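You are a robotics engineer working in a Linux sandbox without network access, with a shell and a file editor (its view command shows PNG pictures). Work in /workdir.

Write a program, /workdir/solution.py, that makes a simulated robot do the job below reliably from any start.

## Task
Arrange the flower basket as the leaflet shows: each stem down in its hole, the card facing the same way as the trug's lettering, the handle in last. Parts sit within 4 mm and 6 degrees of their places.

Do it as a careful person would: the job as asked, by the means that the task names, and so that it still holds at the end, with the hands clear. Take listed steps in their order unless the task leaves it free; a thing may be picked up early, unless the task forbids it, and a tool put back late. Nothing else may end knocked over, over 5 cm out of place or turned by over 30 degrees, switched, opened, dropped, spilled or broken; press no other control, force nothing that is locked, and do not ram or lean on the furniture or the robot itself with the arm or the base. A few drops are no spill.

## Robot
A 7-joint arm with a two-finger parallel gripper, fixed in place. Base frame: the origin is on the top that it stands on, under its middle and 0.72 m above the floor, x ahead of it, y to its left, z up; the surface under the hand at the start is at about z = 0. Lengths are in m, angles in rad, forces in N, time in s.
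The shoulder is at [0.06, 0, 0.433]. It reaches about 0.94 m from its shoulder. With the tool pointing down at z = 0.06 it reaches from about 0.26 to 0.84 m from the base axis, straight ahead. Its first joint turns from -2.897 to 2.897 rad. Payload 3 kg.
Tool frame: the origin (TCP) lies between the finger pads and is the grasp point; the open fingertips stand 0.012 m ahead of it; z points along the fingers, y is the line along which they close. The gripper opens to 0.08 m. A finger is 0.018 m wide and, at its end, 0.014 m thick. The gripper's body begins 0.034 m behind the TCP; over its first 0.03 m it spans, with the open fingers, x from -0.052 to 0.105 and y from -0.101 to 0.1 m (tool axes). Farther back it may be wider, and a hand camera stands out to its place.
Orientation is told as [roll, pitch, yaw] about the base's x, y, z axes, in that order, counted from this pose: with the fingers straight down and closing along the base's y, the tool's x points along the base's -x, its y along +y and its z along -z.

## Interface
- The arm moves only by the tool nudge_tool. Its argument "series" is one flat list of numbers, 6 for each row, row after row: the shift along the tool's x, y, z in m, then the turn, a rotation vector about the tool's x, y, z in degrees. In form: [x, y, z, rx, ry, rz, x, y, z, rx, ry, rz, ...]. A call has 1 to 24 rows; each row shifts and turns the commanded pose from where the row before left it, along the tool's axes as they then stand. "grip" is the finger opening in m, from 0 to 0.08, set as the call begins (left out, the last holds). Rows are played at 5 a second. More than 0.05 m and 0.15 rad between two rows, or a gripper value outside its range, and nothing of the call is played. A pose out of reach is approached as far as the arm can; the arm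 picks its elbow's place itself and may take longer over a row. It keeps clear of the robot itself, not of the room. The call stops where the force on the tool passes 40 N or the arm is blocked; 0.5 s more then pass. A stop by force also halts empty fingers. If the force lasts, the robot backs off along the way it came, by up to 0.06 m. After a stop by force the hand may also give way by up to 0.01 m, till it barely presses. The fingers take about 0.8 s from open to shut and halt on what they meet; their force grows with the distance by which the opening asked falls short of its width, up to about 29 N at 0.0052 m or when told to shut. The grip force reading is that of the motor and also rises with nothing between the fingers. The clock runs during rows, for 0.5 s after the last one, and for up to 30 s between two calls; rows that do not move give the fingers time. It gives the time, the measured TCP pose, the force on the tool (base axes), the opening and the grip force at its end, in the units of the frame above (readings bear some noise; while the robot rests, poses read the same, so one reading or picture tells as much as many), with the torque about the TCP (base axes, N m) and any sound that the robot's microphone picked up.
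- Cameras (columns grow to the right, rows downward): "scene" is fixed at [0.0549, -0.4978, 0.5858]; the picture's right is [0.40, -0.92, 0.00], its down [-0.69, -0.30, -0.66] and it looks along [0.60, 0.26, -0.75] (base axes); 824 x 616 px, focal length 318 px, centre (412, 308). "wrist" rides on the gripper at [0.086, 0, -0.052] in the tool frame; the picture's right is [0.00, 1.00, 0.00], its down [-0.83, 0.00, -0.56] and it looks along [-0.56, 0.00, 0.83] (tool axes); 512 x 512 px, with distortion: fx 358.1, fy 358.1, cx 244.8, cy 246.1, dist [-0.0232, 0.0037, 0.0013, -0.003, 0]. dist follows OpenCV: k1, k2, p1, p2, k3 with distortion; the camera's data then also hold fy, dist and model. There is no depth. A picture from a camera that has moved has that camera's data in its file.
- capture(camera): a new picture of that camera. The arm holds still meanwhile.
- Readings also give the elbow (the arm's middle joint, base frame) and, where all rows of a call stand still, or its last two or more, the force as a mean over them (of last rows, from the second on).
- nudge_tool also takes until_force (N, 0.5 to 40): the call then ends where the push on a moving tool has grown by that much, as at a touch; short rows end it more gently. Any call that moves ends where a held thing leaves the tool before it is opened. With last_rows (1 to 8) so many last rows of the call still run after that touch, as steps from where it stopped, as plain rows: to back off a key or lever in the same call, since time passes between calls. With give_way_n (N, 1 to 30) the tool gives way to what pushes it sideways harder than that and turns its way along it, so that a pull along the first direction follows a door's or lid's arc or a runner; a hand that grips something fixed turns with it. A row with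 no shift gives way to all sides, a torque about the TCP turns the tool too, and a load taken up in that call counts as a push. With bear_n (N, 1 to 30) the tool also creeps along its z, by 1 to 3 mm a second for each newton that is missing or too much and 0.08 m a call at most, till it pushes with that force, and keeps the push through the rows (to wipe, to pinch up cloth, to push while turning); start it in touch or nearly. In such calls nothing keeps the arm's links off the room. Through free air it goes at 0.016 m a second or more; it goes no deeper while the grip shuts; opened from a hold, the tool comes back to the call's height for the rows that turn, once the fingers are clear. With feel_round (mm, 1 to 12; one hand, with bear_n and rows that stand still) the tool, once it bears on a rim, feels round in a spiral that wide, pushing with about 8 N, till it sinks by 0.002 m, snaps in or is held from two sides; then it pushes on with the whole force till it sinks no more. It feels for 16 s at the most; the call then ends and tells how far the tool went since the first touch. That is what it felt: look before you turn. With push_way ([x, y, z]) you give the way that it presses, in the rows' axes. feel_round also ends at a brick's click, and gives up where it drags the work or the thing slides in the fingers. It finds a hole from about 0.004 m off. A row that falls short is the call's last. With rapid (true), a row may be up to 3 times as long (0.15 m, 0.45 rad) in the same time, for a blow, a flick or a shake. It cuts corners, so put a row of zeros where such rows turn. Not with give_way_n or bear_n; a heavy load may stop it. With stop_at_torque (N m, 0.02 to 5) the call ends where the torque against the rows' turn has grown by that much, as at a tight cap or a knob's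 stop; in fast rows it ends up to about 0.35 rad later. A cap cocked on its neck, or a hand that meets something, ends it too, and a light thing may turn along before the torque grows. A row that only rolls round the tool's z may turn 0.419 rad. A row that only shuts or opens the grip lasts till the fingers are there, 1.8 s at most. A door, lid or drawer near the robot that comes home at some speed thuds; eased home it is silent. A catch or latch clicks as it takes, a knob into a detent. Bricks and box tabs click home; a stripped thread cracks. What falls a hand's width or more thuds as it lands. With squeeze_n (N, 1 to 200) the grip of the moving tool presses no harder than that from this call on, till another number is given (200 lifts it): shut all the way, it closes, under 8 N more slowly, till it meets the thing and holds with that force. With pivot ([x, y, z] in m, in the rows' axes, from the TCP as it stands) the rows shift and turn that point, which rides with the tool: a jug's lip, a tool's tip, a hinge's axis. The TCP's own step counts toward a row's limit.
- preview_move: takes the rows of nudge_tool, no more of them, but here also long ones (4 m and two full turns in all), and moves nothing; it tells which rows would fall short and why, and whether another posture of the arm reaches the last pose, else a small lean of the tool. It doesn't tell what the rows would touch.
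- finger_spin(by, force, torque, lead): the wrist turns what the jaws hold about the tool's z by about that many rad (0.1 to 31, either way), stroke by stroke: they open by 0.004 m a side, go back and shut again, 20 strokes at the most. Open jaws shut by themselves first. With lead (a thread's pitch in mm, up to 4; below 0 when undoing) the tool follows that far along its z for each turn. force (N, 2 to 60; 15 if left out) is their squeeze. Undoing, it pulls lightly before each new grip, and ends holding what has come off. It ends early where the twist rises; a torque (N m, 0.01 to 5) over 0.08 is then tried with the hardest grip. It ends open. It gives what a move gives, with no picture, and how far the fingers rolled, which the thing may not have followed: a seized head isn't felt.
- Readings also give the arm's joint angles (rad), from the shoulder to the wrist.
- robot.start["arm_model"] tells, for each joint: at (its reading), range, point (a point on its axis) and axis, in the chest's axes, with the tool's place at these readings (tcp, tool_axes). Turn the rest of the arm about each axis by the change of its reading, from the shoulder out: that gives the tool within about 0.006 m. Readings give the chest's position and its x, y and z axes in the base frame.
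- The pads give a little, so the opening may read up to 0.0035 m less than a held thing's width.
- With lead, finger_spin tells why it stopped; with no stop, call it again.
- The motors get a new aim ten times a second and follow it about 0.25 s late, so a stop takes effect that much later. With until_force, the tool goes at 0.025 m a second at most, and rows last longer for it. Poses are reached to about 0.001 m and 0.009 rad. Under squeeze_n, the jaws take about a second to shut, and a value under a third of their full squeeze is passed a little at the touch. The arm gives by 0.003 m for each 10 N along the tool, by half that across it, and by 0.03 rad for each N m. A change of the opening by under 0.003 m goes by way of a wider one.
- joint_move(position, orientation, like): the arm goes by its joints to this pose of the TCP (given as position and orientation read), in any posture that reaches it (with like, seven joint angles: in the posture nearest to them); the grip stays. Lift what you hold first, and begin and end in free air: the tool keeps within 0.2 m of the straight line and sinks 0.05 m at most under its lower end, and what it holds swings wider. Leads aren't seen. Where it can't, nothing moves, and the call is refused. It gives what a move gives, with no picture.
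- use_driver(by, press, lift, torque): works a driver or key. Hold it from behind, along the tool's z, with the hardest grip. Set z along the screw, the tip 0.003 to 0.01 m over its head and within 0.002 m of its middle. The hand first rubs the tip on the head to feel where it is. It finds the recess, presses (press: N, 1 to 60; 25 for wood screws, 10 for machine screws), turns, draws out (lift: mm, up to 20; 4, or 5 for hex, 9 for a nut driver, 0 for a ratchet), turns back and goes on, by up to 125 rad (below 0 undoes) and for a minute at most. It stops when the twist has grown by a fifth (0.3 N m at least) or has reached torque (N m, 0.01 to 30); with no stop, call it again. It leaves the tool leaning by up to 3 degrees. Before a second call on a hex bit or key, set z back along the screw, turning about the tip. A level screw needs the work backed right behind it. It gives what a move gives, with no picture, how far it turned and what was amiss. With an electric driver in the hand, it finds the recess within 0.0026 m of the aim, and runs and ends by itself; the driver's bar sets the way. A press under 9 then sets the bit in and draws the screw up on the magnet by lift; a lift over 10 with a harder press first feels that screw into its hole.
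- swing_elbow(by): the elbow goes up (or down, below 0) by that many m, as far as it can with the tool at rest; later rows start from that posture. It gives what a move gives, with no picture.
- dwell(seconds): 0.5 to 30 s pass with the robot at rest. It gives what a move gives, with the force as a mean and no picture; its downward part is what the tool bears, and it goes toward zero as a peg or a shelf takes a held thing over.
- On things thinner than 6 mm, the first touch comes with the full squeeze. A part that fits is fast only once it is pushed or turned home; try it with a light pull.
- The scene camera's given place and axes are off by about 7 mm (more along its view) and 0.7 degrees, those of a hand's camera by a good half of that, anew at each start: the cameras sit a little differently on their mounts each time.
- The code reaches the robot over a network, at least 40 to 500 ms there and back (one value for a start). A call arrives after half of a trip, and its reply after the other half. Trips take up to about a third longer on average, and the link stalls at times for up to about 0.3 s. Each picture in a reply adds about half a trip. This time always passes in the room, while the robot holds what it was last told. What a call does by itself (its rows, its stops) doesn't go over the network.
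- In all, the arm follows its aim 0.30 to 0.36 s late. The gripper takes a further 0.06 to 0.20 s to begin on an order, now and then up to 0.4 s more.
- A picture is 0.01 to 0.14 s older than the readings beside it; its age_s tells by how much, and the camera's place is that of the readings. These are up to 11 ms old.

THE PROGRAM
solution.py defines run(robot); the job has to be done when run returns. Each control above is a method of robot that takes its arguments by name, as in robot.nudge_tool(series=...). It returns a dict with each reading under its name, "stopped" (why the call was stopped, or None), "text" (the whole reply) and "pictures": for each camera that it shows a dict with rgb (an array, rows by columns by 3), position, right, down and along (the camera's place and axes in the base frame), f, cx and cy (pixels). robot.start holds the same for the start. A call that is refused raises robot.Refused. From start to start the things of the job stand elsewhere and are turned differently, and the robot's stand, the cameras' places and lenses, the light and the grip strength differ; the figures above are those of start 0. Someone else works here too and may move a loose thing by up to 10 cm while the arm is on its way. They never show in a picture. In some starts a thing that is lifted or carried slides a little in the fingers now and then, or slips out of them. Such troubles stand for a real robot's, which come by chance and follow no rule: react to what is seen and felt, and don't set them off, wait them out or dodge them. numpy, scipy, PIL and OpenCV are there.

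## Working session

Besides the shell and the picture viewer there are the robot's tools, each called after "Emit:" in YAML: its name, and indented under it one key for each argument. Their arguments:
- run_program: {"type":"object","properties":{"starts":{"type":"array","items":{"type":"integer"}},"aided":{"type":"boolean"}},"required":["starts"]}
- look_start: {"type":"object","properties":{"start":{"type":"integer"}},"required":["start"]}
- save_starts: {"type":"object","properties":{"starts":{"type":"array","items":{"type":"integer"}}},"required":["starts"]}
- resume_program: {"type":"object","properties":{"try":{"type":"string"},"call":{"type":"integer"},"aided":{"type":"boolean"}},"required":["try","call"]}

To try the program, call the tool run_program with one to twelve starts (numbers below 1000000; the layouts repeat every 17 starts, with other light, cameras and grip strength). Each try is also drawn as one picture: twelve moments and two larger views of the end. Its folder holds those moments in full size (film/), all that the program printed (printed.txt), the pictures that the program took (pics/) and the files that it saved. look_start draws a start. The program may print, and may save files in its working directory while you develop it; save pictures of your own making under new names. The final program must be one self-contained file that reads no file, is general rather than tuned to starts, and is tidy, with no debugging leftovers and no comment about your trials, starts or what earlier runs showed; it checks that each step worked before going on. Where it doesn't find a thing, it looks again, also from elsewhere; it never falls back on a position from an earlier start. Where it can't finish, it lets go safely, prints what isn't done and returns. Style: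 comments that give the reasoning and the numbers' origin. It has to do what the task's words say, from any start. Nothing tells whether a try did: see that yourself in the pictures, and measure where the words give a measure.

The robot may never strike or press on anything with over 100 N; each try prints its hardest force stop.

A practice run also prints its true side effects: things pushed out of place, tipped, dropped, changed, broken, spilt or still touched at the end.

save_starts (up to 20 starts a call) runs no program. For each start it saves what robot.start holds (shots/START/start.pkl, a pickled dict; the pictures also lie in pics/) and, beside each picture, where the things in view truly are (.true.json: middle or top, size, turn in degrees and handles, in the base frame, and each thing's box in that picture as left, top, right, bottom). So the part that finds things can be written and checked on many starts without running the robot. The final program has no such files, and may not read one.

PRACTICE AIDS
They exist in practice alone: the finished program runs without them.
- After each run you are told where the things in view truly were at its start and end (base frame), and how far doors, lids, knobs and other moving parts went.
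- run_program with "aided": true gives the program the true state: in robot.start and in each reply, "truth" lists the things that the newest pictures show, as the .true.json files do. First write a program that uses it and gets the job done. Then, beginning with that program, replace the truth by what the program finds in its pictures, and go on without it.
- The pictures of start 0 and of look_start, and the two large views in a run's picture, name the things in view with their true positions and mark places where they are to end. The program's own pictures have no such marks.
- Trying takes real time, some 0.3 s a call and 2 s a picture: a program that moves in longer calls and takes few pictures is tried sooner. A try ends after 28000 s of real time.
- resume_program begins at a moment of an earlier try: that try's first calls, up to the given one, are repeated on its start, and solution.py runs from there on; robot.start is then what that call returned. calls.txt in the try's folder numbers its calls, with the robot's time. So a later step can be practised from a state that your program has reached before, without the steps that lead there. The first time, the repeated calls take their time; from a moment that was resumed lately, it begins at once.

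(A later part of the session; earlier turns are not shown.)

```bash
cd /workdir && cat parts/65_things.py parts/70_fit.py
```

```text
# ---------------------------------------------------------------------------------------------
# The things of the job. Their measures were taken from calibrated pictures of the hand's camera.
# ---------------------------------------------------------------------------------------------

# A convex piece of one colour; its outline is checked every spacing m and counts by trust.
Part = namedtuple("Part", "colour points spacing trust", defaults=(0.004, 1.0))


@dataclass(eq=False)
class Kind:
    name: str
    parts: list        # what a fit sees
    shape: Shape       # what the hand keeps off
    marks: list        # for a search: each a colour, points that have it, and points that do not
    anchor: tuple      # where a search begins: colours, point, and radius (None: stands flat)
    turns: np.ndarray  # the orientations that a search tries
    end_on: tuple = (1, 0, 0)  # how badly it shows from along each of its axes
    writing: tuple = None      # half length, -y and z of its line of writing
    drum: tuple = None         # a flower's head: from z, to z, radius


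@dataclass(eq=False)
class Thing:
    kind: Kind
    frame: np.ndarray

    def shape(self, frame=None):
        frame = self.frame if frame is None else frame
        boxes, balls = self.kind.shape
        return Shape([(frame @ own, half) for own, half in boxes], carry_balls(frame, balls))

    def balls(self, tool):
        """The thing as balls in a tool's axes; each box is filled with them."""
        balls = [self.kind.shape.balls[::2]]
        for frame, half in self.kind.shape.boxes:
            radius = np.clip(half.min(), 0.003, 0.01)
            inner = lattice(*[np.linspace(-each, each, int(1.2 * each / radius) + 2)
                              for each in np.maximum(half - radius, 0)])
            balls.append(np.column_stack([carry(frame, inner), np.full(len(inner), radius)]))
        return carry_balls(inverse(tool) @ self.frame, np.concatenate(balls))

    @property
    def upright(self):
        return self.frame[2, 2] > 0.7

    @property
    def anchor(self):
        return carry(self.frame, self.kind.anchor[1])

    @property
    def points(self):
        return carry(self.frame, np.concatenate([part.points for part in self.kind.parts]))

    @property
    def middle(self):
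        return (self.points.min(0) + self.points.max(0)) / 2


def lattice(xs, ys, zs):
    return np.array(list(itertools.product(*map(np.atleast_1d, (xs, ys, zs)))), float)


def corners(low, high, bevel=0.0):
    middle, half = np.add(low, high) / 2, np.subtract(high, low) / 2
    insets = bevel * (1 - np.eye(3)) if bevel else np.zeros((1, 3))
    return (middle + lattice(*[(-1, 1)] * 3) * (half - insets[:, None])).reshape(-1, 3)


def lathe(*profile, count=20):
    """Rings round the z axis, each given as (z, radius) in mm."""
    ring = heading(np.arange(count) * 2 * np.pi / count)
    return np.concatenate([z * UP + radius * ring for z, radius in profile]) / 1000


def tube(start, end, radius):
    first, second = across(unit(np.subtract(end, start)))
    ring = lathe((0, 1000 * radius), count=12)[:, :2] @ np.array([first, second])
    return np.concatenate([start + ring, end + ring])


def stem(length):
    """A flower's stem or the card's pick: 3.9 mm thick, with a round tip."""
    return lathe((0.4, 1), (2, 1.95), (length, 1.95), count=12)


def rim(half_x, half_y, z):
    """Points round a rectangle."""
    return np.concatenate([lattice(half_x * np.linspace(-0.85, 0.85, 5), (-half_y, half_y), z),
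                           lattice((-half_x, half_x), half_y * np.linspace(-0.7, 0.7, 3), z)])


def solid(*spans):
    return [box(np.eye(4), low, high) for low, high in spans]


def yaws(step, whole=360):
    return spin(np.radians(np.arange(0, whole, step))[:, None] * UP)


ON_ITS_BACK = spin((-np.pi / 2, 0, 0))
STEM = 0.002

# The trug: origin under its middle, x along it, the lettering on its -y side.
TRUG_SPAN = (-0.1255, -0.0375, 0), (0.1255, 0.0375, 0.05)
TRUG = Kind("trug", [Part("blue", corners(*TRUG_SPAN))], Shape(solid(TRUG_SPAN)),
            [("blue", rim(0.118, 0.031, 0.048), rim(0.15, 0.062, 0.04))],
            (("blue", "green"), (0, 0, 0.045), None), yaws(6, 180), writing=(0.05, 0.0375, 0.026))
TRUG_FLOOR = 0.012

# The brick: origin under its middle, x along it; five holes in each of two rows.
BRICK_SPAN = (-0.1, -0.027, 0), (0.1, 0.027, 0.058)
BRICK = Kind("brick", [Part("green", corners(*BRICK_SPAN, 0.0012))], Shape(solid(BRICK_SPAN)),
             [("green", rim(0.092, 0.02, 0.05), rim(0.125, 0.052, 0.045))],
             (("green",), (0, 0, 0.05), None), yaws(6, 180))
BRICK_TOP, HOLE_PITCH, HOLE_ROW, HOLE_DEPTH = 0.058, 0.04, 0.016, 0.028

# The two boards: origin under the middle; the flowers' one has three rails, the other three blocks.
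BOARD_TOP = 0.008
BOARD_SPAN = (-0.145, -0.1, 0), (0.145, 0.1, BOARD_TOP)
RAILS = [((-half, y - 0.012, 0), (half, y + 0.012, 0.034))
         for half, y in ((0.117, -0.06), (0.117, 0.01), (0.062, 0.075))]
BLOCKS = [((x - 0.013, y - 0.013, 0), (x + 0.013, y + 0.013, 0.036))
          for x, y in ((-0.113, 0.07), (0.113, 0.07), (0, 0.023))]
RACK, BOARD = (Kind(name, [Part("wood", corners(*BOARD_SPAN), 0.008)], Shape(solid(BOARD_SPAN, *on_it)),
                    [("wood", rim(0.135, 0.09, 0.008), rim(0.165, 0.12, 0.008))],
                    (("wood", "green"), (0, 0, 0.008), None), yaws(6, 180))
               for name, on_it in (("flower board", RAILS), ("handle board", BLOCKS)))

# The leaflet: origin under the middle of its front foot, y toward the wall. It leans back.
LEAFLET_LEAN, LEAFLET_HALF, LEAFLET_HEIGHT, LEAFLET_DEPTH = 0.468, 0.21, 0.297, 0.193
SHEET = pose(rotation=spin((-LEAFLET_LEAN, 0, 0)))
LEAFLET = Kind(
    "leaflet", [Part("pale", carry(SHEET, lattice((-LEAFLET_HALF, LEAFLET_HALF), 0, (0, LEAFLET_HEIGHT))), 0.008)],
    Shape([box(SHEET, (-LEAFLET_HALF, -0.003, 0), (LEAFLET_HALF, 0.1, LEAFLET_HEIGHT + 0.003))]),
    [("pale", carry(SHEET, lattice(np.linspace(-0.2, 0.2, 12), 0, 0.012)), lattice(np.linspace(-0.2, 0.2, 12), -0.015, 0)),
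     *[("pale", *(carry(SHEET, lattice(side * x, 0, (0.015, 0.035, 0.055, 0.075))) for x in (0.198, 0.235)))
       for side in (-1, 1)]],
    (("pale",), (0, 0.006, 0.012), None), yaws(5))

# The handle: origin between the tips of its legs, x along its bar, z up.
LEG_X, BAR_Z, CANE, WRAP, WRAP_HALF, BEND = 0.113, 0.195, 0.005, 0.007, 0.036, 0.06
_ANGLES = np.linspace(0, np.pi / 2, 5)
_HALF_ARCH = np.array([(LEG_X, 0, 0.028), (LEG_X, 0, 0.08), *np.column_stack(
    [LEG_X - BEND + BEND * np.cos(_ANGLES), 0 * _ANGLES, BAR_Z - BEND + BEND * np.sin(_ANGLES)]),
    (WRAP_HALF, 0, BAR_Z)])
CANES = [(a * (side, 1, 1), b * (side, 1, 1)) for side in (-1, 1) for a, b in zip(_HALF_ARCH, _HALF_ARCH[1:])]
TIPS = [(np.array((x, 0, 0)), np.array((x, 0, 0.028))) for x in (-LEG_X, LEG_X)]
_WRAP = (-WRAP_HALF, 0, BAR_Z), (WRAP_HALF, 0, BAR_Z)
HANDLE = Kind(
    "handle", [Part("purple", tube(*_WRAP, WRAP), 0.002)] + [Part("wood", tube(a, b, CANE)) for a, b in CANES],
    Shape(balls=np.concatenate([rod(*_WRAP, WRAP)] + [rod(a, b, CANE + 0.001) for a, b in CANES + TIPS])),
    [("purple", lattice(np.linspace(-0.03, 0.03, 7), 0, BAR_Z),
      np.concatenate([lattice((-0.048, 0.048), 0, BAR_Z), lattice(0, (-0.02, 0.02), BAR_Z)])),
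     ("wood", np.array([(a + b) / 2 for a, b in CANES]), lattice((-0.14, 0.14), 0, (0.1, 0.17)))],
    (("purple",), (0, 0, BAR_Z), 0.018), np.concatenate([yaws(3, 180), yaws(3) @ ON_ITS_BACK]),
    end_on=(1.5, 0, 1.5))

# The card: origin at the tip of its pick, z up, the print on its -y side.
CARD_SPAN = (-0.02, -0.0026, 0.0455), (0.02, 0, 0.074)
CARD = Kind(
    "card", [Part("card", corners(*CARD_SPAN), 0.002), Part("wood", stem(45.5), 0.003)],
    Shape(solid(CARD_SPAN), rod((0, 0, STEM), (0, 0, 0.045), STEM)),
    [("card", lattice((-0.016, -0.009, 0.009, 0.016), -0.0013, (0.048, 0.06, 0.07)),
      np.concatenate([lattice((-0.028, 0.028), 0, (0.05, 0.068)), lattice((-0.012, 0.012), 0, (0.034, 0.084))])),
     ("wood", lattice(0, 0, (0.01, 0.02, 0.03, 0.038)), np.zeros((0, 3)))],
    (("card",), (0, 0, 0.06), 0.017), np.concatenate([yaws(6, 180), yaws(6) @ ON_ITS_BACK]),
    end_on=(1.5, 0, 2), writing=(0.016, 0.0026, 0.053))

# Flowers: origin at the stem's tip, z toward the head. A search tries 1500 even directions.
_RISE = np.linspace(-0.9999, 0.9999, 1500)
_AXES = heading(np.arange(1500) * 2.39996) * np.sqrt(1 - _RISE[:, None] ** 2) + _RISE[:, None] * UP
ANY_AXIS = spin(unit(np.cross(UP, _AXES)) * np.arccos(_RISE)[:, None])


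def flower(name, colours, calyx, head, drum):
    """A flower from the (z, radius) profiles of its calyx and its head, in mm. To the touch the
    head is a drum, given as (from z, to z, radius)."""
    neck, (widest, radius) = calyx[0][0], max(head, key=lambda ring: ring[1])
    middle = (head[0][0] + head[-1][0]) / 2
    parts = [Part("green", stem(neck), 0.002),
             Part(colours[0], lathe(*head), 0.002, 0.15), Part("green", lathe(*calyx), 0.002, 0.15)]
    along = np.linspace(3, calyx[-1][0], 12)
    inner = [(z, 0.7 * r) for z, r in head[1:] if r > 0.6 * radius]
    marks = [(colours[0], lathe(*inner, count=6), lathe((widest, 1.4 * radius + 6), count=8)),
             ("green", lattice(0, 0, along / 1000), lathe((along[3], 12), (along[6], 12), count=5))]
    balls = [rod((0, 0, STEM), (0, 0, neck / 1000), STEM)]
    low, high, wide = drum
    for z, r in calyx + [(z, wide) for z in np.linspace(low + 3, high - 3, (high - low) // 6)]:
        ring = lathe((z, max(r - 3, 0)), count=int(max(1, 1.3 * (r - 3))))
        balls.append(np.column_stack([ring, np.full(len(ring), 0.003)]))
    return Kind(name, parts, Shape(balls=np.concatenate(balls)), marks,
                (colours, (0, 0, middle / 1000), max(radius, 14) / 1000), ANY_AXIS, end_on=(0, 0, 2),
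                drum=np.array(drum) / 1000)


_ROSE = ([(46.5, 4), (51, 7)], [(52.5, 8), (56, 12), (60, 14.5), (66, 14), (69.5, 10.3), (71, 4)],
         (54, 72, 15))
RED_ROSE, PINK_ROSE = flower("red rose", ("red",), *_ROSE), flower("pink rose", ("pink",), *_ROSE)
DAISY = flower("daisy", ("pale", "yellow"), [(86.5, 4.5), (93, 7)],
               [(94, 5), (97, 13), (102, 19.5), (105, 18)], (95, 108, 20))
SUNFLOWER = flower("sunflower", ("yellow",), [(120.5, 4.5), (127, 7)],
                   [(128, 7), (131, 17), (136, 26.3), (138.5, 25)], (129, 142, 27))
LAVENDER = flower("lavender", ("purple",), [(87, 2.1), (89, 2.1)],
                  [(89, 3), (93, 7.4), (103, 7.1), (112, 6.7), (121, 6.1), (130, 5.3), (138, 4.6),
                   (142.5, 2.5)], (90, 145, 7))
ROSES = (RED_ROSE, PINK_ROSE)


def lying(kind, point, yaw, floor=0.0, tip_floor=0.0):
    """A flower that lies with its head at a point and its stem trailing behind a heading; its x
    points down. With no floor for the tip it balances level on its head, as roses do."""
    low, high, radius = kind.drum
    rise = 0 if tip_floor is None else np.arctan((floor + radius - tip_floor - STEM) / (low - STEM))
    rotation = spin(yaw * UP) @ spin((0, np.pi / 2 - rise, 0))
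    head = (point[0], point[1], floor + radius * np.cos(rise) + (high - low) / 2 * np.sin(rise))
    return pose(head, rotation) @ pose((0, 0, -(low + high) / 2))


# ---------------------------------------------------------------------------------------------
# Fitting a thing's outline to pictures.
# ---------------------------------------------------------------------------------------------


def outline(parts, frame, picture):
    """Points along the outline of a thing as a picture sees it, each with a second point a
    little farther along, and with the index of its part."""
    hulls, found = [], []
    for index, part in enumerate(parts):
        points = carry(frame, part.points)
        local = (points - picture.eye) @ picture.frame[:3, :3]
        if local[:, 2].min() < 0.008:
            continue
        plane = local[:, :2] / local[:, 2:]
        order = cv2.convexHull(plane.astype(np.float32), returnPoints=False)[:, 0]
        ring = np.append(order, order[0])
        sides = np.diff(plane[ring], axis=0)
        outward = unit(sides[:, ::-1] * (1, -1))
        hulls.append((outward, (outward * plane[order]).sum(1)))
        steps = np.diff(points[ring], axis=0)
        run = np.concatenate([[0], np.cumsum(norm(steps))])
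        at = np.arange(part.spacing / 2, run[-1], part.spacing)
        side = np.searchsorted(run, at) - 1
        along = unit(steps)[side]
        found.append((points[order][side] + along * (at - run[side])[:, None], along, index))
    result = [(np.zeros((0, 3)), np.zeros((0, 3)), np.zeros(0, int))]
    for own, (points, along, index) in enumerate(found):
        local = (points - picture.eye) @ picture.frame[:3, :3]
        free = np.ones(len(points), bool)
        for outward, limits in hulls[:own] + hulls[own + 1:]:
            free &= (local[:, :2] / local[:, 2:] @ outward.T - limits).max(1) > 0.5 / picture.focal
        result.append((points[free], points[free] + 0.001 * along[free], np.full(free.sum(), index)))
    return [np.concatenate(column) for column in zip(*result)]


def edges(parts, frame, picture, reach, screens):
    """Looks across a thing's outline, by reach m or 2 pixels at least, for where its colour ends.
    Gives the outline's points, how fast each one's pixel goes outward as the point moves
    (pixels a metre), how far out the edge lies (pixels), and how sure that is (0: no edge, below
    0: behind one of the screens)."""
    points, ahead, which = outline(parts, frame, picture)
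    pixels = picture.pixels(points)
    seen = picture.shows(pixels)
    points, pixels, which = points[seen], pixels[seen], which[seen]
    if not len(points):
        return points, points, np.zeros(0), np.zeros(0)
    along = unit(picture.pixels(ahead[seen]) - pixels)
    outward = along[:, ::-1] * (1, -1)
    slopes = (picture.pixels(points[:, None] + 1e-4 * np.eye(3)) - pixels[:, None]) @ outward[..., None]
    span = np.clip(reach * picture.scale(points), 2, 30)[:, None]
    steps = np.arange(-np.ceil(span.max()) - 4, np.ceil(span.max()) + 4.1, 0.5)
    lines = pixels[:, None] + steps[:, None] * outward[:, None]
    fit = np.zeros(lines.shape[:2])
    for index in np.unique(which):
        fit[which == index] = picture.sample(picture.mask(parts[index].colour), lines[which == index])
    drop = ndimage.correlate1d(fit, np.array([1, 1, 1, 1, 1, 0, -1, -1, -1, -1, -1]) / 5)
    drop *= (np.abs(steps) <= span) & ndimage.minimum_filter1d(picture.shows(lines), 9)
    best = (drop * (1 - 0.4 * (steps / span) ** 2)).argmax(1)
    # The colour's end is only good to a pixel; the steepest change near it is good to a fifth.
    strip = sum(picture.sample(picture.rgb, lines + shift * along[:, None]) for shift in (-1, 0, 1))
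    change = (ndimage.gaussian_filter1d(np.sqrt(strip), 1.2, axis=1, order=1) ** 2).sum(-1)
    offset = steps[best]
    for width in (1.5, 1.0, 1.0):
        near = change * np.exp(-0.5 * ((steps - offset[:, None]) / width) ** 2) + 1e-12
        offset = near @ steps / near.sum(1)
    sure = ramp(drop[np.arange(len(best)), best], 0.45, 0.4)
    sure[screens.hides(picture.eye[None], points)[0]] = -1
    return points, slopes[..., 0] / 1e-4, offset, sure * np.array([part.trust for part in parts])[which]


def nudged(frame, step):
    return frame @ pose(step[:3], spin(step[3:]))


# A thing, its pictures, how far its pose may be off along and about the axes of a pivot that is
# given in its own frame, and the obstacles that may hide parts of it.
Fit = namedtuple("Fit", "thing pictures doubts pivot screens", defaults=(np.eye(4), Obstacles([])))
# The share of a thing's outline in view that was found, and the share of all that is in view.
Match = namedtuple("Match", "found in_view")
# How far from an outline its edges are looked for, round by round.
REACHES = (0.012, 0.008, 0.005, 0.003, 0.002, 0.001, 0.001)
# The doubts of a thing that stands flat at a known height, and of one that may lie any way.
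FLAT, LOOSE = (0.02, 0.02, 1e-5, 1e-5, 1e-5, 0.2), (0.01, 0.01, 0.01, 0.15, 0.15, 0.15)


def fit_outlines(jobs, reaches, camera=None):
    """Moves things, and if a camera is given its mounting error too, till outlines and edges
    agree. Returns a Match for each."""
    # The data sheet's figures for a hand's camera: 4 mm and 0.4 degrees.
    doubts = [job.doubts for job in jobs] + [(0.004,) * 3 + (0.007,) * 3] * (camera is not None)
    firmness, moved = 1 / np.concatenate(doubts) ** 2, np.zeros(6 * len(doubts))
    for reach in reaches:
        rows, offsets, sures, spans, owners = [np.zeros((0, len(moved)))], [], [], [], []
        for index, (thing, pictures, _, pivot, screens) in enumerate(jobs):
            for picture in pictures:
                points, slopes, offset, sure = edges(thing.kind.parts, thing.frame, picture, reach, screens)
                row = np.zeros((len(points), len(doubts), 6))
                riders = [(index, thing.frame @ pivot, 1)] + [(-1, picture.frame, -1)] * (camera is not None)
                for slot, frame, sign in riders:
                    turning = np.cross(points - frame[:3, 3], slopes)
                    row[:, slot] = sign * np.hstack([slopes @ frame[:3, :3], turning @ frame[:3, :3]])
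                rows.append(row.reshape(len(points), len(moved)))
                offsets += list(offset)
                sures += list(sure)
                spans += list(np.maximum(reach * picture.scale(points), 2))
                owners += [index] * len(points)
        rows, offsets, sures, spans, owners = np.concatenate(rows), *map(np.array, (offsets, sures, spans, owners))
        step = np.zeros_like(moved)
        for share in (0.6, 0.45, 0.3, 0.3):  # edges far from the others' consensus count less and less
            # Neighbouring edges err alike, so six of them count as one that is good to a pixel.
            weights = np.maximum(sures, 0) / 6 / (1 + ((offsets - rows @ step) / (share * spans)) ** 2) ** 2
            step = np.linalg.solve(rows.T * weights @ rows + np.diag(firmness),
                                   rows.T * weights @ offsets - firmness * moved)
        moved += step
        for job, own in zip(jobs, step.reshape(-1, 6)):
            job.thing.frame = nudged(job.thing.frame @ job.pivot, own) @ inverse(job.pivot)
        if camera is not None:
            camera.error = nudged(camera.error, step[-6:])
    agree = (sures > 0) & (np.abs(offsets - rows @ step) < 0.7 * spans)
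    counts = [[each[owners == index].sum() for each in (agree, sures >= 0, sures < 2)] for index in range(len(jobs))]
    return [Match(found / max(shown, 12), shown / max(total, 1)) for found, shown, total in counts]
```

```bash
cd /workdir && cat parts/80_world.py
```

```text
# ---------------------------------------------------------------------------------------------
# The world: finding the things, and keeping track of them.
# ---------------------------------------------------------------------------------------------

FLOWERS = (SUNFLOWER, DAISY, DAISY, RED_ROSE, RED_ROSE, PINK_ROSE, PINK_ROSE, LAVENDER, LAVENDER)
PARTS = (BRICK, HANDLE, CARD, *FLOWERS)
CARRIERS = (TRUG, RACK, BOARD, BRICK)
HOMES = {HANDLE: (0, 0.07, BOARD_TOP), CARD: (0, 0.023, BOARD_TOP)}  # on the handle board
ARM_REACH = 1.0    # nothing farther from the base than this can be picked up
NEAR = 0.38        # a picture from within this shows a thing to about 1 mm


def note(*words):
    pass


class World:
    """What is known of the room and of the things in it, and the looking that finds it out."""

    def __init__(self, arm, eyes):
        self.arm, self.eyes = arm, eyes
        self.things, self.walls = [], Shape()
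        self.held = None    # the thing in the hand, which is not among the others
        self.unseen = 0.27  # how high things not yet found may be: at first, the leaflet

    def all_of(self, *kinds):
        return [thing for thing in self.things if thing.kind in kinds]

    def one(self, kind):
        if not self.all_of(kind):
            raise Trouble(f"the {kind.name} was not found")
        return self.all_of(kind)[0]

    def obstacles(self, *without):
        return Obstacles([slab(0), self.walls] + self.screens(*without).shapes)

    def vacant(self, *without):
        """A test for places that are over the table and in no known thing."""
        things, walls = self.screens(*without), Obstacles([self.walls])
        anchors = np.array([thing.anchor for thing in self.things if thing not in without])
        # The room's walls are drawn inward to be safe, so a thing may seem to be a little in one.
        return lambda places: (norm(places) < ARM_REACH) & (things.point_gap(places) > 0.003) \
            & (walls.point_gap(places * (1, 1, 0)) > -0.03) & (norm(places[:, None] - anchors).min(1) > 0.016)

    # -- Looking -------------------------------------------------------------------------------

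    def screens(self, *without):
        """What may stand between the camera and a thing."""
        return Obstacles([STAND] + [thing.shape() for thing in self.things if thing not in without])

    def look(self, target, directions, costs, distances):
        return self.eyes.look(target, directions, costs, distances, self.obstacles(), self.unseen)

    def sweep(self, cells, views, distance):
        """Looks till the cells of GROUND have each been seen from so many directions."""
        spots = GROUND[::3, ::3][cells[::3, ::3]] + 0.015 * UP
        spots = spots[(norm(spots) < ARM_REACH) & (Obstacles([STAND]).point_gap(spots) > 0.02)]
        nearness = np.exp(-0.5 * (norm(spots[:, None] - spots) / (0.22 * distance)) ** 2)
        hopeless, directions = np.zeros(len(spots), bool), cone(0, 0.25, 0.5, 0.7)

        def lacking():
            count, first = np.zeros(len(spots)), np.zeros((len(spots), 3))
            for picture in self.eyes.pictures:
                way = picture.eye - spots
                new = picture.shows(picture.pixels(spots)) & (norm(way) < 1.45 * distance) \
                    & (unit(way)[:, 2] > 0.6) & ((unit(way) * first).sum(1) < 0.95)
                first[new & (count == 0)] = unit(way)[new & (count == 0)]
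                count += new
            return np.maximum(views - count, 0) * ~hopeless, first

        lack, first = lacking()
        while (nearness @ lack).max(initial=0) > 5:
            best = (nearness @ lack * (lack > 0)).argmax()
            costs = 0.8 * (1 - directions[:, 2]) + 2 * (directions @ first[best] > 0.9)
            costs += 3 * self.screens().hides(spots[best] + directions, spots[best][None])[:, 0]
            self.look(spots[best], directions, costs, distance * np.array([1, 1.15, 1.3]))
            before, (lack, first) = lack, lacking()
            note("sweep", spots[best], before.sum(), lack.sum())
            if nearness[best] @ lack > 0.7 * nearness[best] @ before:
                hopeless |= nearness[best] > 0.4
                lack[hopeless] = 0

    def near_views(self, thing, count=2):
        """Pictures of a thing from near and from different sides; it takes those that are lacking."""
        middle, screens, points = thing.middle, self.screens(thing), thing.points
        probes = carry(thing.frame, np.concatenate([inner for _, inner, _ in thing.kind.marks])[::2])

        def awkward(directions):
            own = directions @ thing.frame[:3, :3]
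            return own ** 2 @ thing.kind.end_on + 0.5 * (thing.kind is CARD) * own[:, 1] + 0.8 * (1 - directions[:, 2]) \
                + 4 * screens.hides(middle + 0.3 * directions, probes).mean(1)

        def repeated(directions, pictures):
            """A stem's slant shows only in views from different sides of it."""
            axis = thing.frame[:3, 2] * (thing.kind in FLOWERS)
            off_axis = np.eye(3) - 0.7 * np.outer(axis, axis)
            return sum((ramp(unit(directions @ off_axis) @ unit(off_axis @ (each.eye - middle)), 0.85, 0.12)
                        for each in pictures), 0)

        directions, views = cone(0, 0.3, 0.55, 0.8, 1.0), []
        costs = awkward(directions)
        for picture in showing(self.eyes.pictures, middle, NEAR):
            direction = unit(picture.eye - middle)
            if awkward(direction[None]) < costs.min() + 0.5 and repeated(direction, views) < 0.5 \
                    and picture.shows(picture.pixels(points)).mean() > 0.9:
                views.append(picture)
        for _ in range(count - len(views)):
            picture = self.look(middle, directions, costs + 3 * repeated(directions, views), (0.26, 0.31, 0.37))
            views += [picture] if picture else []
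        return views

    # -- Finding -------------------------------------------------------------------------------

    def fit(self, thing, pictures, doubts, reaches, pivot=None):
        """Fits a thing's outline, by default about its anchor, knowing what boxes may hide it."""
        boxes = Obstacles(Shape(other.shape().boxes) for other in self.things if other is not thing)
        pivot = pose(thing.kind.anchor[1]) if pivot is None else pivot
        return fit_outlines([Fit(thing, pictures, doubts, pivot, boxes)], reaches)[0]

    def stances(self, kind, frame):
        """How a thing that is roughly at a frame may stand or lie: each a frame and its doubts."""
        (x, y, z), yaw = carry(frame, kind.anchor[1]), yaw_of(frame)
        if kind in FLOWERS and abs(frame[2, 2]) < 0.45:
            head, floors = carry(frame, np.mean(kind.drum[:2]) * UP), (0, BOARD_TOP)
            frames = [lying(kind, head, np.arctan2(frame[1, 2], frame[0, 2]), floor, tip_floor)
                      for floor in floors for tip_floor in floors + (None,) * (kind in ROSES)]
            return [(each, (0.0004, 0.01, 0.01, 0.15, 0.005, 0.01)) for each in frames
                    if abs(carry(each, kind.anchor[1])[2] - z) < 0.006 and abs(each - frame)[2, 3] < 0.009]
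        if frame[2, 2] < 0.7:
            return []
        if kind in HOMES:
            x, y, z = carry(self.one(BOARD).frame, HOMES[kind])
            return [(flat_pose(x, y, yaw, z), (0.0005, 0.0005, 0.0002, 0.03, 0.03, 0.2))]
        if kind in FLOWERS:
            return [(flat_pose(x, y, yaw, BOARD_TOP), (0.005, 0.005, 0.0002, 0.03, 0.03, 0.01))]
        return [(flat_pose(x, y, yaw, z), FLAT) for z in (0, BOARD_TOP, TRUG_FLOOR)]

    def settle(self, thing, views):
        """Sets a thing's frame to what fits some near pictures best: the frame that it has, or
        one that a search close by comes up with. Tells whether that fits well."""
        kind, before, vacant = thing.kind, thing.frame, self.vacant(thing)
        found = search(kind, views, lambda places: vacant(places) & (norm(places - thing.anchor) < 0.05))
        frames = [before] + [each.frame for _, each in found[:2]]
        frames = [frame if frame[:3, 0] @ before[:3, 0] > 0 else frame @ HALF_TURN for frame in frames]
        trials = []

        def attempt(frame, doubts, pivot, bonus):
            thing.frame = frame
            match = self.fit(thing, views, doubts, REACHES[2:] if kind.anchor[2] else REACHES, pivot)
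            fit = score(kind, thing.frame, views)
            trials.append(((match.found - 0.3) * match.in_view + 0.2 * fit + bonus, match.found, fit, thing.frame))

        for frame in frames:
            attempt(frame, LOOSE, None, 0)
        # Two pictures fix a height or a tilt less well than a hole or the table does, so a
        # stance wins a tie.
        for frame in before, max(trials, key=lambda trial: trial[0])[-1]:
            for stance in self.stances(kind, frame):
                attempt(*stance, np.eye(4), 0.08)
        _, found, fit, thing.frame = max(trials, key=lambda trial: trial[0])
        note("settle", thing, len(views), fit, found, np.round([t[0] for t in trials], 2))
        # Real things show over half of their outline; look-alikes in the prints under a third.
        return fit > 0.25 and found > 0.45

    def confirm(self, thing):
        """Looks at a thing from near, and sets its frame; tells whether it is there."""
        for _ in range(2):
            views, before = self.near_views(thing), Thing(thing.kind, thing.frame)
            good = len(views) > 1 and self.settle(thing, views)
            # The views were chosen for the first guess; if that was far off, choose again.
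            if not good or norm(before.anchor - thing.anchor) < 0.03 and before.frame[:3, 2] @ thing.frame[:3, 2] > 0.8:
                break
        return good and (not thing.kind.writing or self.read(thing))

    def read(self, thing):
        """Settles which side of a thing its writing is on, looking at it squarely if need be."""
        directions = cone(0, 0.3, 0.55, 0.8, 1.0, 1.15)
        for side in (1, -1):
            if tell_front(thing, self.eyes.pictures):
                return True
            hidden = self.screens(thing).hides(thing.anchor + directions, thing.anchor[None])[:, 0]
            self.look(thing.anchor, directions, 4 * (side * directions @ thing.frame[:3, 1] + hidden), (0.24, 0.3))
        return tell_front(thing, self.eyes.pictures)

    def missing(self):
        """The kinds of the basket's parts whose places are not known, one for each part."""
        known = Counter(thing.kind for thing in self.things + [self.held] if thing)
        return list((Counter(PARTS) - known).elements())

    def find(self, kind):
        """Searches the pictures so far for the missing things of a kind."""
        guesses = search(kind, self.eyes.pictures, self.vacant())
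        note("guesses", kind.name, *[fit for fit, _ in guesses])
        for fit, guess in guesses[:5]:
            if kind in self.missing() and fit > 0.3 and self.vacant()(guess.anchor[None])[0] \
                    and self.confirm(guess) and self.vacant()(guess.anchor[None])[0]:
                self.things.append(guess)

    def around(self, points, margin):
        """The cells of GROUND within a margin of some points, and inside the room."""
        ground = GROUND + 0.015 * UP
        near = np.min([norm(ground[..., :2] - point[:2]) for point in points], 0) < margin
        return near & (Obstacles([self.walls]).point_gap(ground) > -0.02)

    # -- The first survey ----------------------------------------------------------------------

    def survey(self):
        self._find_room()
        self._calibrate()
        self._find_parts()

    def _find_room(self):
        """From high up and from over the things only, finds the big things and the walls."""
        hand = carry(self.arm.tool, lattice((-0.06, 0.11), (-0.104, 0.104), 0))
        inside = np.concatenate([hand, 0.25 * heading(np.arange(12) * np.pi / 6)])
        ground = np.zeros(GROUND.shape[:2], bool)
        # The arm hides part of the table from the scene camera, so that looks again each round.
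        for turn, margin in enumerate((3, 12, 24, 40)):
            scene = self.eyes.overview()
            ground |= coloured_ground(scene)
            self.walls = fence(np.concatenate([GROUND[ground], inside]))
            self.sweep(cv2.dilate(ground.astype(np.uint8), disc(margin)) > 0, 1, 0.48)
            if turn and self._place_big_things():
                corners = np.concatenate([thing.points for thing in self.things])
                self.walls = room(self.one(LEAFLET).frame, corners, self.eyes.pictures + [scene])
                return
        raise Trouble("the trug, the boards and the leaflet were not all found")

    def _place_big_things(self):
        pictures, self.things = self.eyes.pictures, []
        off_stand = Obstacles([STAND])

        def candidates(kind, level):
            for fit, thing in search(kind, pictures, lambda at: (norm(at) < 1.1) & (off_stand.point_gap(at) > 0)):
                if fit > level:
                    self.fit(thing, showing(pictures, thing.anchor)[:5], FLAT, (0.015, 0.008, 0.004))
                    note("big", thing, fit)
                    yield thing

        self.things += itertools.islice(candidates(TRUG, 0.75), 1)
        for board in itertools.islice(candidates(RACK, 0.45), 2):
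            if tell_board(board, pictures) > 0.15:
                self.things.append(board)
        if not all(self.all_of(kind) for kind in (TRUG, RACK, BOARD)):
            return False
        # The leaflet faces the robot, with the other things just in front of it.
        others = np.array([thing.middle for thing in self.things] + [np.zeros(3)])
        for leaflet in candidates(LEAFLET, 0.35):
            x, y, _ = carry(inverse(leaflet.frame), others).T
            if y.max() < 0.05 and y[0] > -0.45 and abs(x[0]) < 0.35:
                self.things.append(leaflet)
                return True
        return False

    def _calibrate(self):
        """The trug's sharp edges, seen from all round, show how the camera sits on the hand."""
        trug, board = self.one(TRUG), self.one(BOARD)
        # Till they are seen, the handle and the card are taken to stand in their blocks, where
        # they are most in the way. Of the rest, a lavender in the rack is highest.
        self.things += [Thing(kind, board.frame @ pose(home)) for kind, home in HOMES.items()]
        self.unseen, directions = 0.16, cone(0, 0.25, 0.5, 0.75, 0.95)
        hidden = self.screens(trug).hides(trug.anchor + directions, trug.points).mean(1)
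        for wish in unit([(0, -1, 1), (0, 0, 1), (0, 1, 1), (1, 0, 1.5), (-1, 0, 1.5)]):
            costs = 6 * (1 - directions @ trug.frame[:3, :3] @ wish) + 3 * hidden
            self.look(trug.anchor, directions, costs, (0.28, 0.34))
        match, = fit_outlines([Fit(trug, showing(self.eyes.pictures, trug.anchor), FLAT)], REACHES, self.eyes.wrist)
        note("calibrated", trug, match.found, self.eyes.wrist.error[:3, 3], turn_of(self.eyes.wrist.error[:3, :3]))
        if match.found < 0.4 or not self.read(trug):
            raise Trouble("the trug and its lettering could not be made out")

    def _find_parts(self):
        for board in self.all_of(RACK, BOARD):
            self.fit(board, showing(self.eyes.pictures, board.anchor)[:6], FLAT, REACHES[1:5])
        for thing in self.all_of(*HOMES):
            self.near_views(thing)
        self.fit(self.one(BOARD), showing(self.eyes.pictures, self.one(BOARD).anchor)[:6], FLAT, REACHES[3:])
        for thing in self.all_of(*HOMES):
            if not self.confirm(thing):
                self.things.remove(thing)
        middles = [points for thing in self.all_of(TRUG, RACK) for points in (thing.points, thing.middle)]
        self._find_missing(np.vstack(middles), (0.13, 0.25, 0.45))
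        self.fit(self.one(RACK), showing(self.eyes.pictures, self.one(RACK).anchor)[:6], FLAT, REACHES[3:])

    def _find_missing(self, points, margins):
        """Searches ever farther round some points till all the basket's parts are known."""
        for margin in margins:
            if not self.missing():
                break
            self.sweep(self.around(points, margin), 2, 0.36)
            for kind in dict.fromkeys(self.missing()):
                self.find(kind)
        self.unseen = 0.08

    # -- Keeping track -------------------------------------------------------------------------

    def riders(self, base):
        """The things that stand or lie on another."""
        half, back = base.kind.shape.boxes[0][1], inverse(base.frame)
        places = [(thing, carry(back, thing.frame[:3, 3])) for thing in self.things]
        return [thing for thing, at in places if at[2] > 0.005 and (np.abs(at[:2]) < half[:2]).all()]

    def move(self, thing, frame):
        change = frame @ inverse(thing.frame)
        for each in [thing] + (self.riders(thing) if thing.kind in CARRIERS else []):
            each.frame = change @ each.frame

    def in_trug(self, thing):
        x, y, z = carry(inverse(self.one(TRUG).frame), thing.frame[:3, 3])
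        return thing.upright and abs(x) < 0.1 and abs(y) < 0.03 and 0.005 < z < 0.06

    def present(self, thing, pictures):
        """Whether a thing's colour is at its place, as far as some pictures show that."""
        points, screens = carry(thing.frame, thing.kind.marks[0][1]), self.screens(thing)
        fits = []
        for picture in pictures:
            pixels = picture.pixels(points)
            pixels = pixels[picture.shows(pixels) & ~screens.hides(picture.eye[None], points)[0]]
            fits += list(sum(picture.sample(picture.mask(colour), pixels) for colour in thing.kind.anchor[0]))
        note("present", thing, len(fits), len(points), np.mean(fits or [0]))
        # A daisy's petals, the most open of all, cover about half of their ring.
        return len(fits) < len(points) / 2 or np.mean(fits) > 0.2

    def stays(self, thing, pictures):
        """Whether some pictures show a thing at its place, or too little to say otherwise. Its
        frame takes up a small change."""
        if thing.kind in FLOWERS and self.in_trug(thing):
            return self.present(thing, pictures)  # its green stem does not show against the brick
        if thing.kind in CARRIERS:
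            doubts, pivot = (0.001, 0.001, 1e-5, 1e-5, 1e-5, 0.015), np.eye(4)
        elif thing.upright:  # in a hole it can only lean and turn
            doubts, pivot = (0.0005, 0.0005, 0.0005, 0.02, 0.02, 0.05), np.eye(4)
        else:
            doubts = (0.002, 0.002, 0.0005, 0.01, 0.01, 0.04)
            pivot = inverse(thing.frame) @ pose(thing.anchor)
        seen = Thing(thing.kind, thing.frame)
        match, = fit_outlines([Fit(seen, pictures, doubts, pivot, self.screens(thing))], REACHES[2:])
        change = norm(seen.points - thing.points).max()
        note("stays", thing, seen, len(pictures), *match, change)
        if match.found > 0.4 and change < 0.008:
            self.move(thing, seen.frame)
            return True
        # In the full basket an outline is hard to follow, and little can move there.
        return match.in_view < 0.15 or self.in_trug(thing) and self.present(thing, pictures)

    def follow(self, thing):
        """Finds a trug or a board that has been pushed, and takes along what is on it."""
        clear = Obstacles([STAND])
        found = search(thing.kind, self.eyes.pictures,
                       lambda at: (norm(at - thing.anchor) < 0.16) & (clear.point_gap(at) > 0))
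        for fit, guess in found[:1]:
            if guess.frame[:3, 0] @ thing.frame[:3, 0] < 0:
                guess.frame = guess.frame @ HALF_TURN
            self.move(thing, guess.frame)
            guess.frame = thing.frame
            fit_outlines([Fit(guess, showing(self.eyes.pictures, guess.anchor)[:5], FLAT)], REACHES)
            note("follow", thing, guess, fit)
            self.move(thing, guess.frame)

    def review(self, place):
        """Looks afresh round a place where something was amiss, and finds what has moved or fallen."""
        self.eyes.pictures.clear()
        self.unseen = 0.22  # the handle's height
        self.sweep(self.around(place[None], 0.16), 2, 0.38)
        for thing in sorted(self.things, key=lambda each: CARRIERS.index(each.kind) if each.kind in CARRIERS else 9):
            views = showing(self.eyes.pictures, thing.anchor, 0.55)[:4]
            if thing.kind is not LEAFLET and norm((thing.middle - place)[:2]) < 0.25 and len(views) > 1 \
                    and not self.stays(thing, views):
                if thing.kind in PARTS:
                    self.things.remove(thing)
                else:
                    self.follow(thing)
        self.unseen = 0.22 if HANDLE in self.missing() else 0.16
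        self._find_missing(place[None], (0.16, 0.3, 0.5, 0.9))
```

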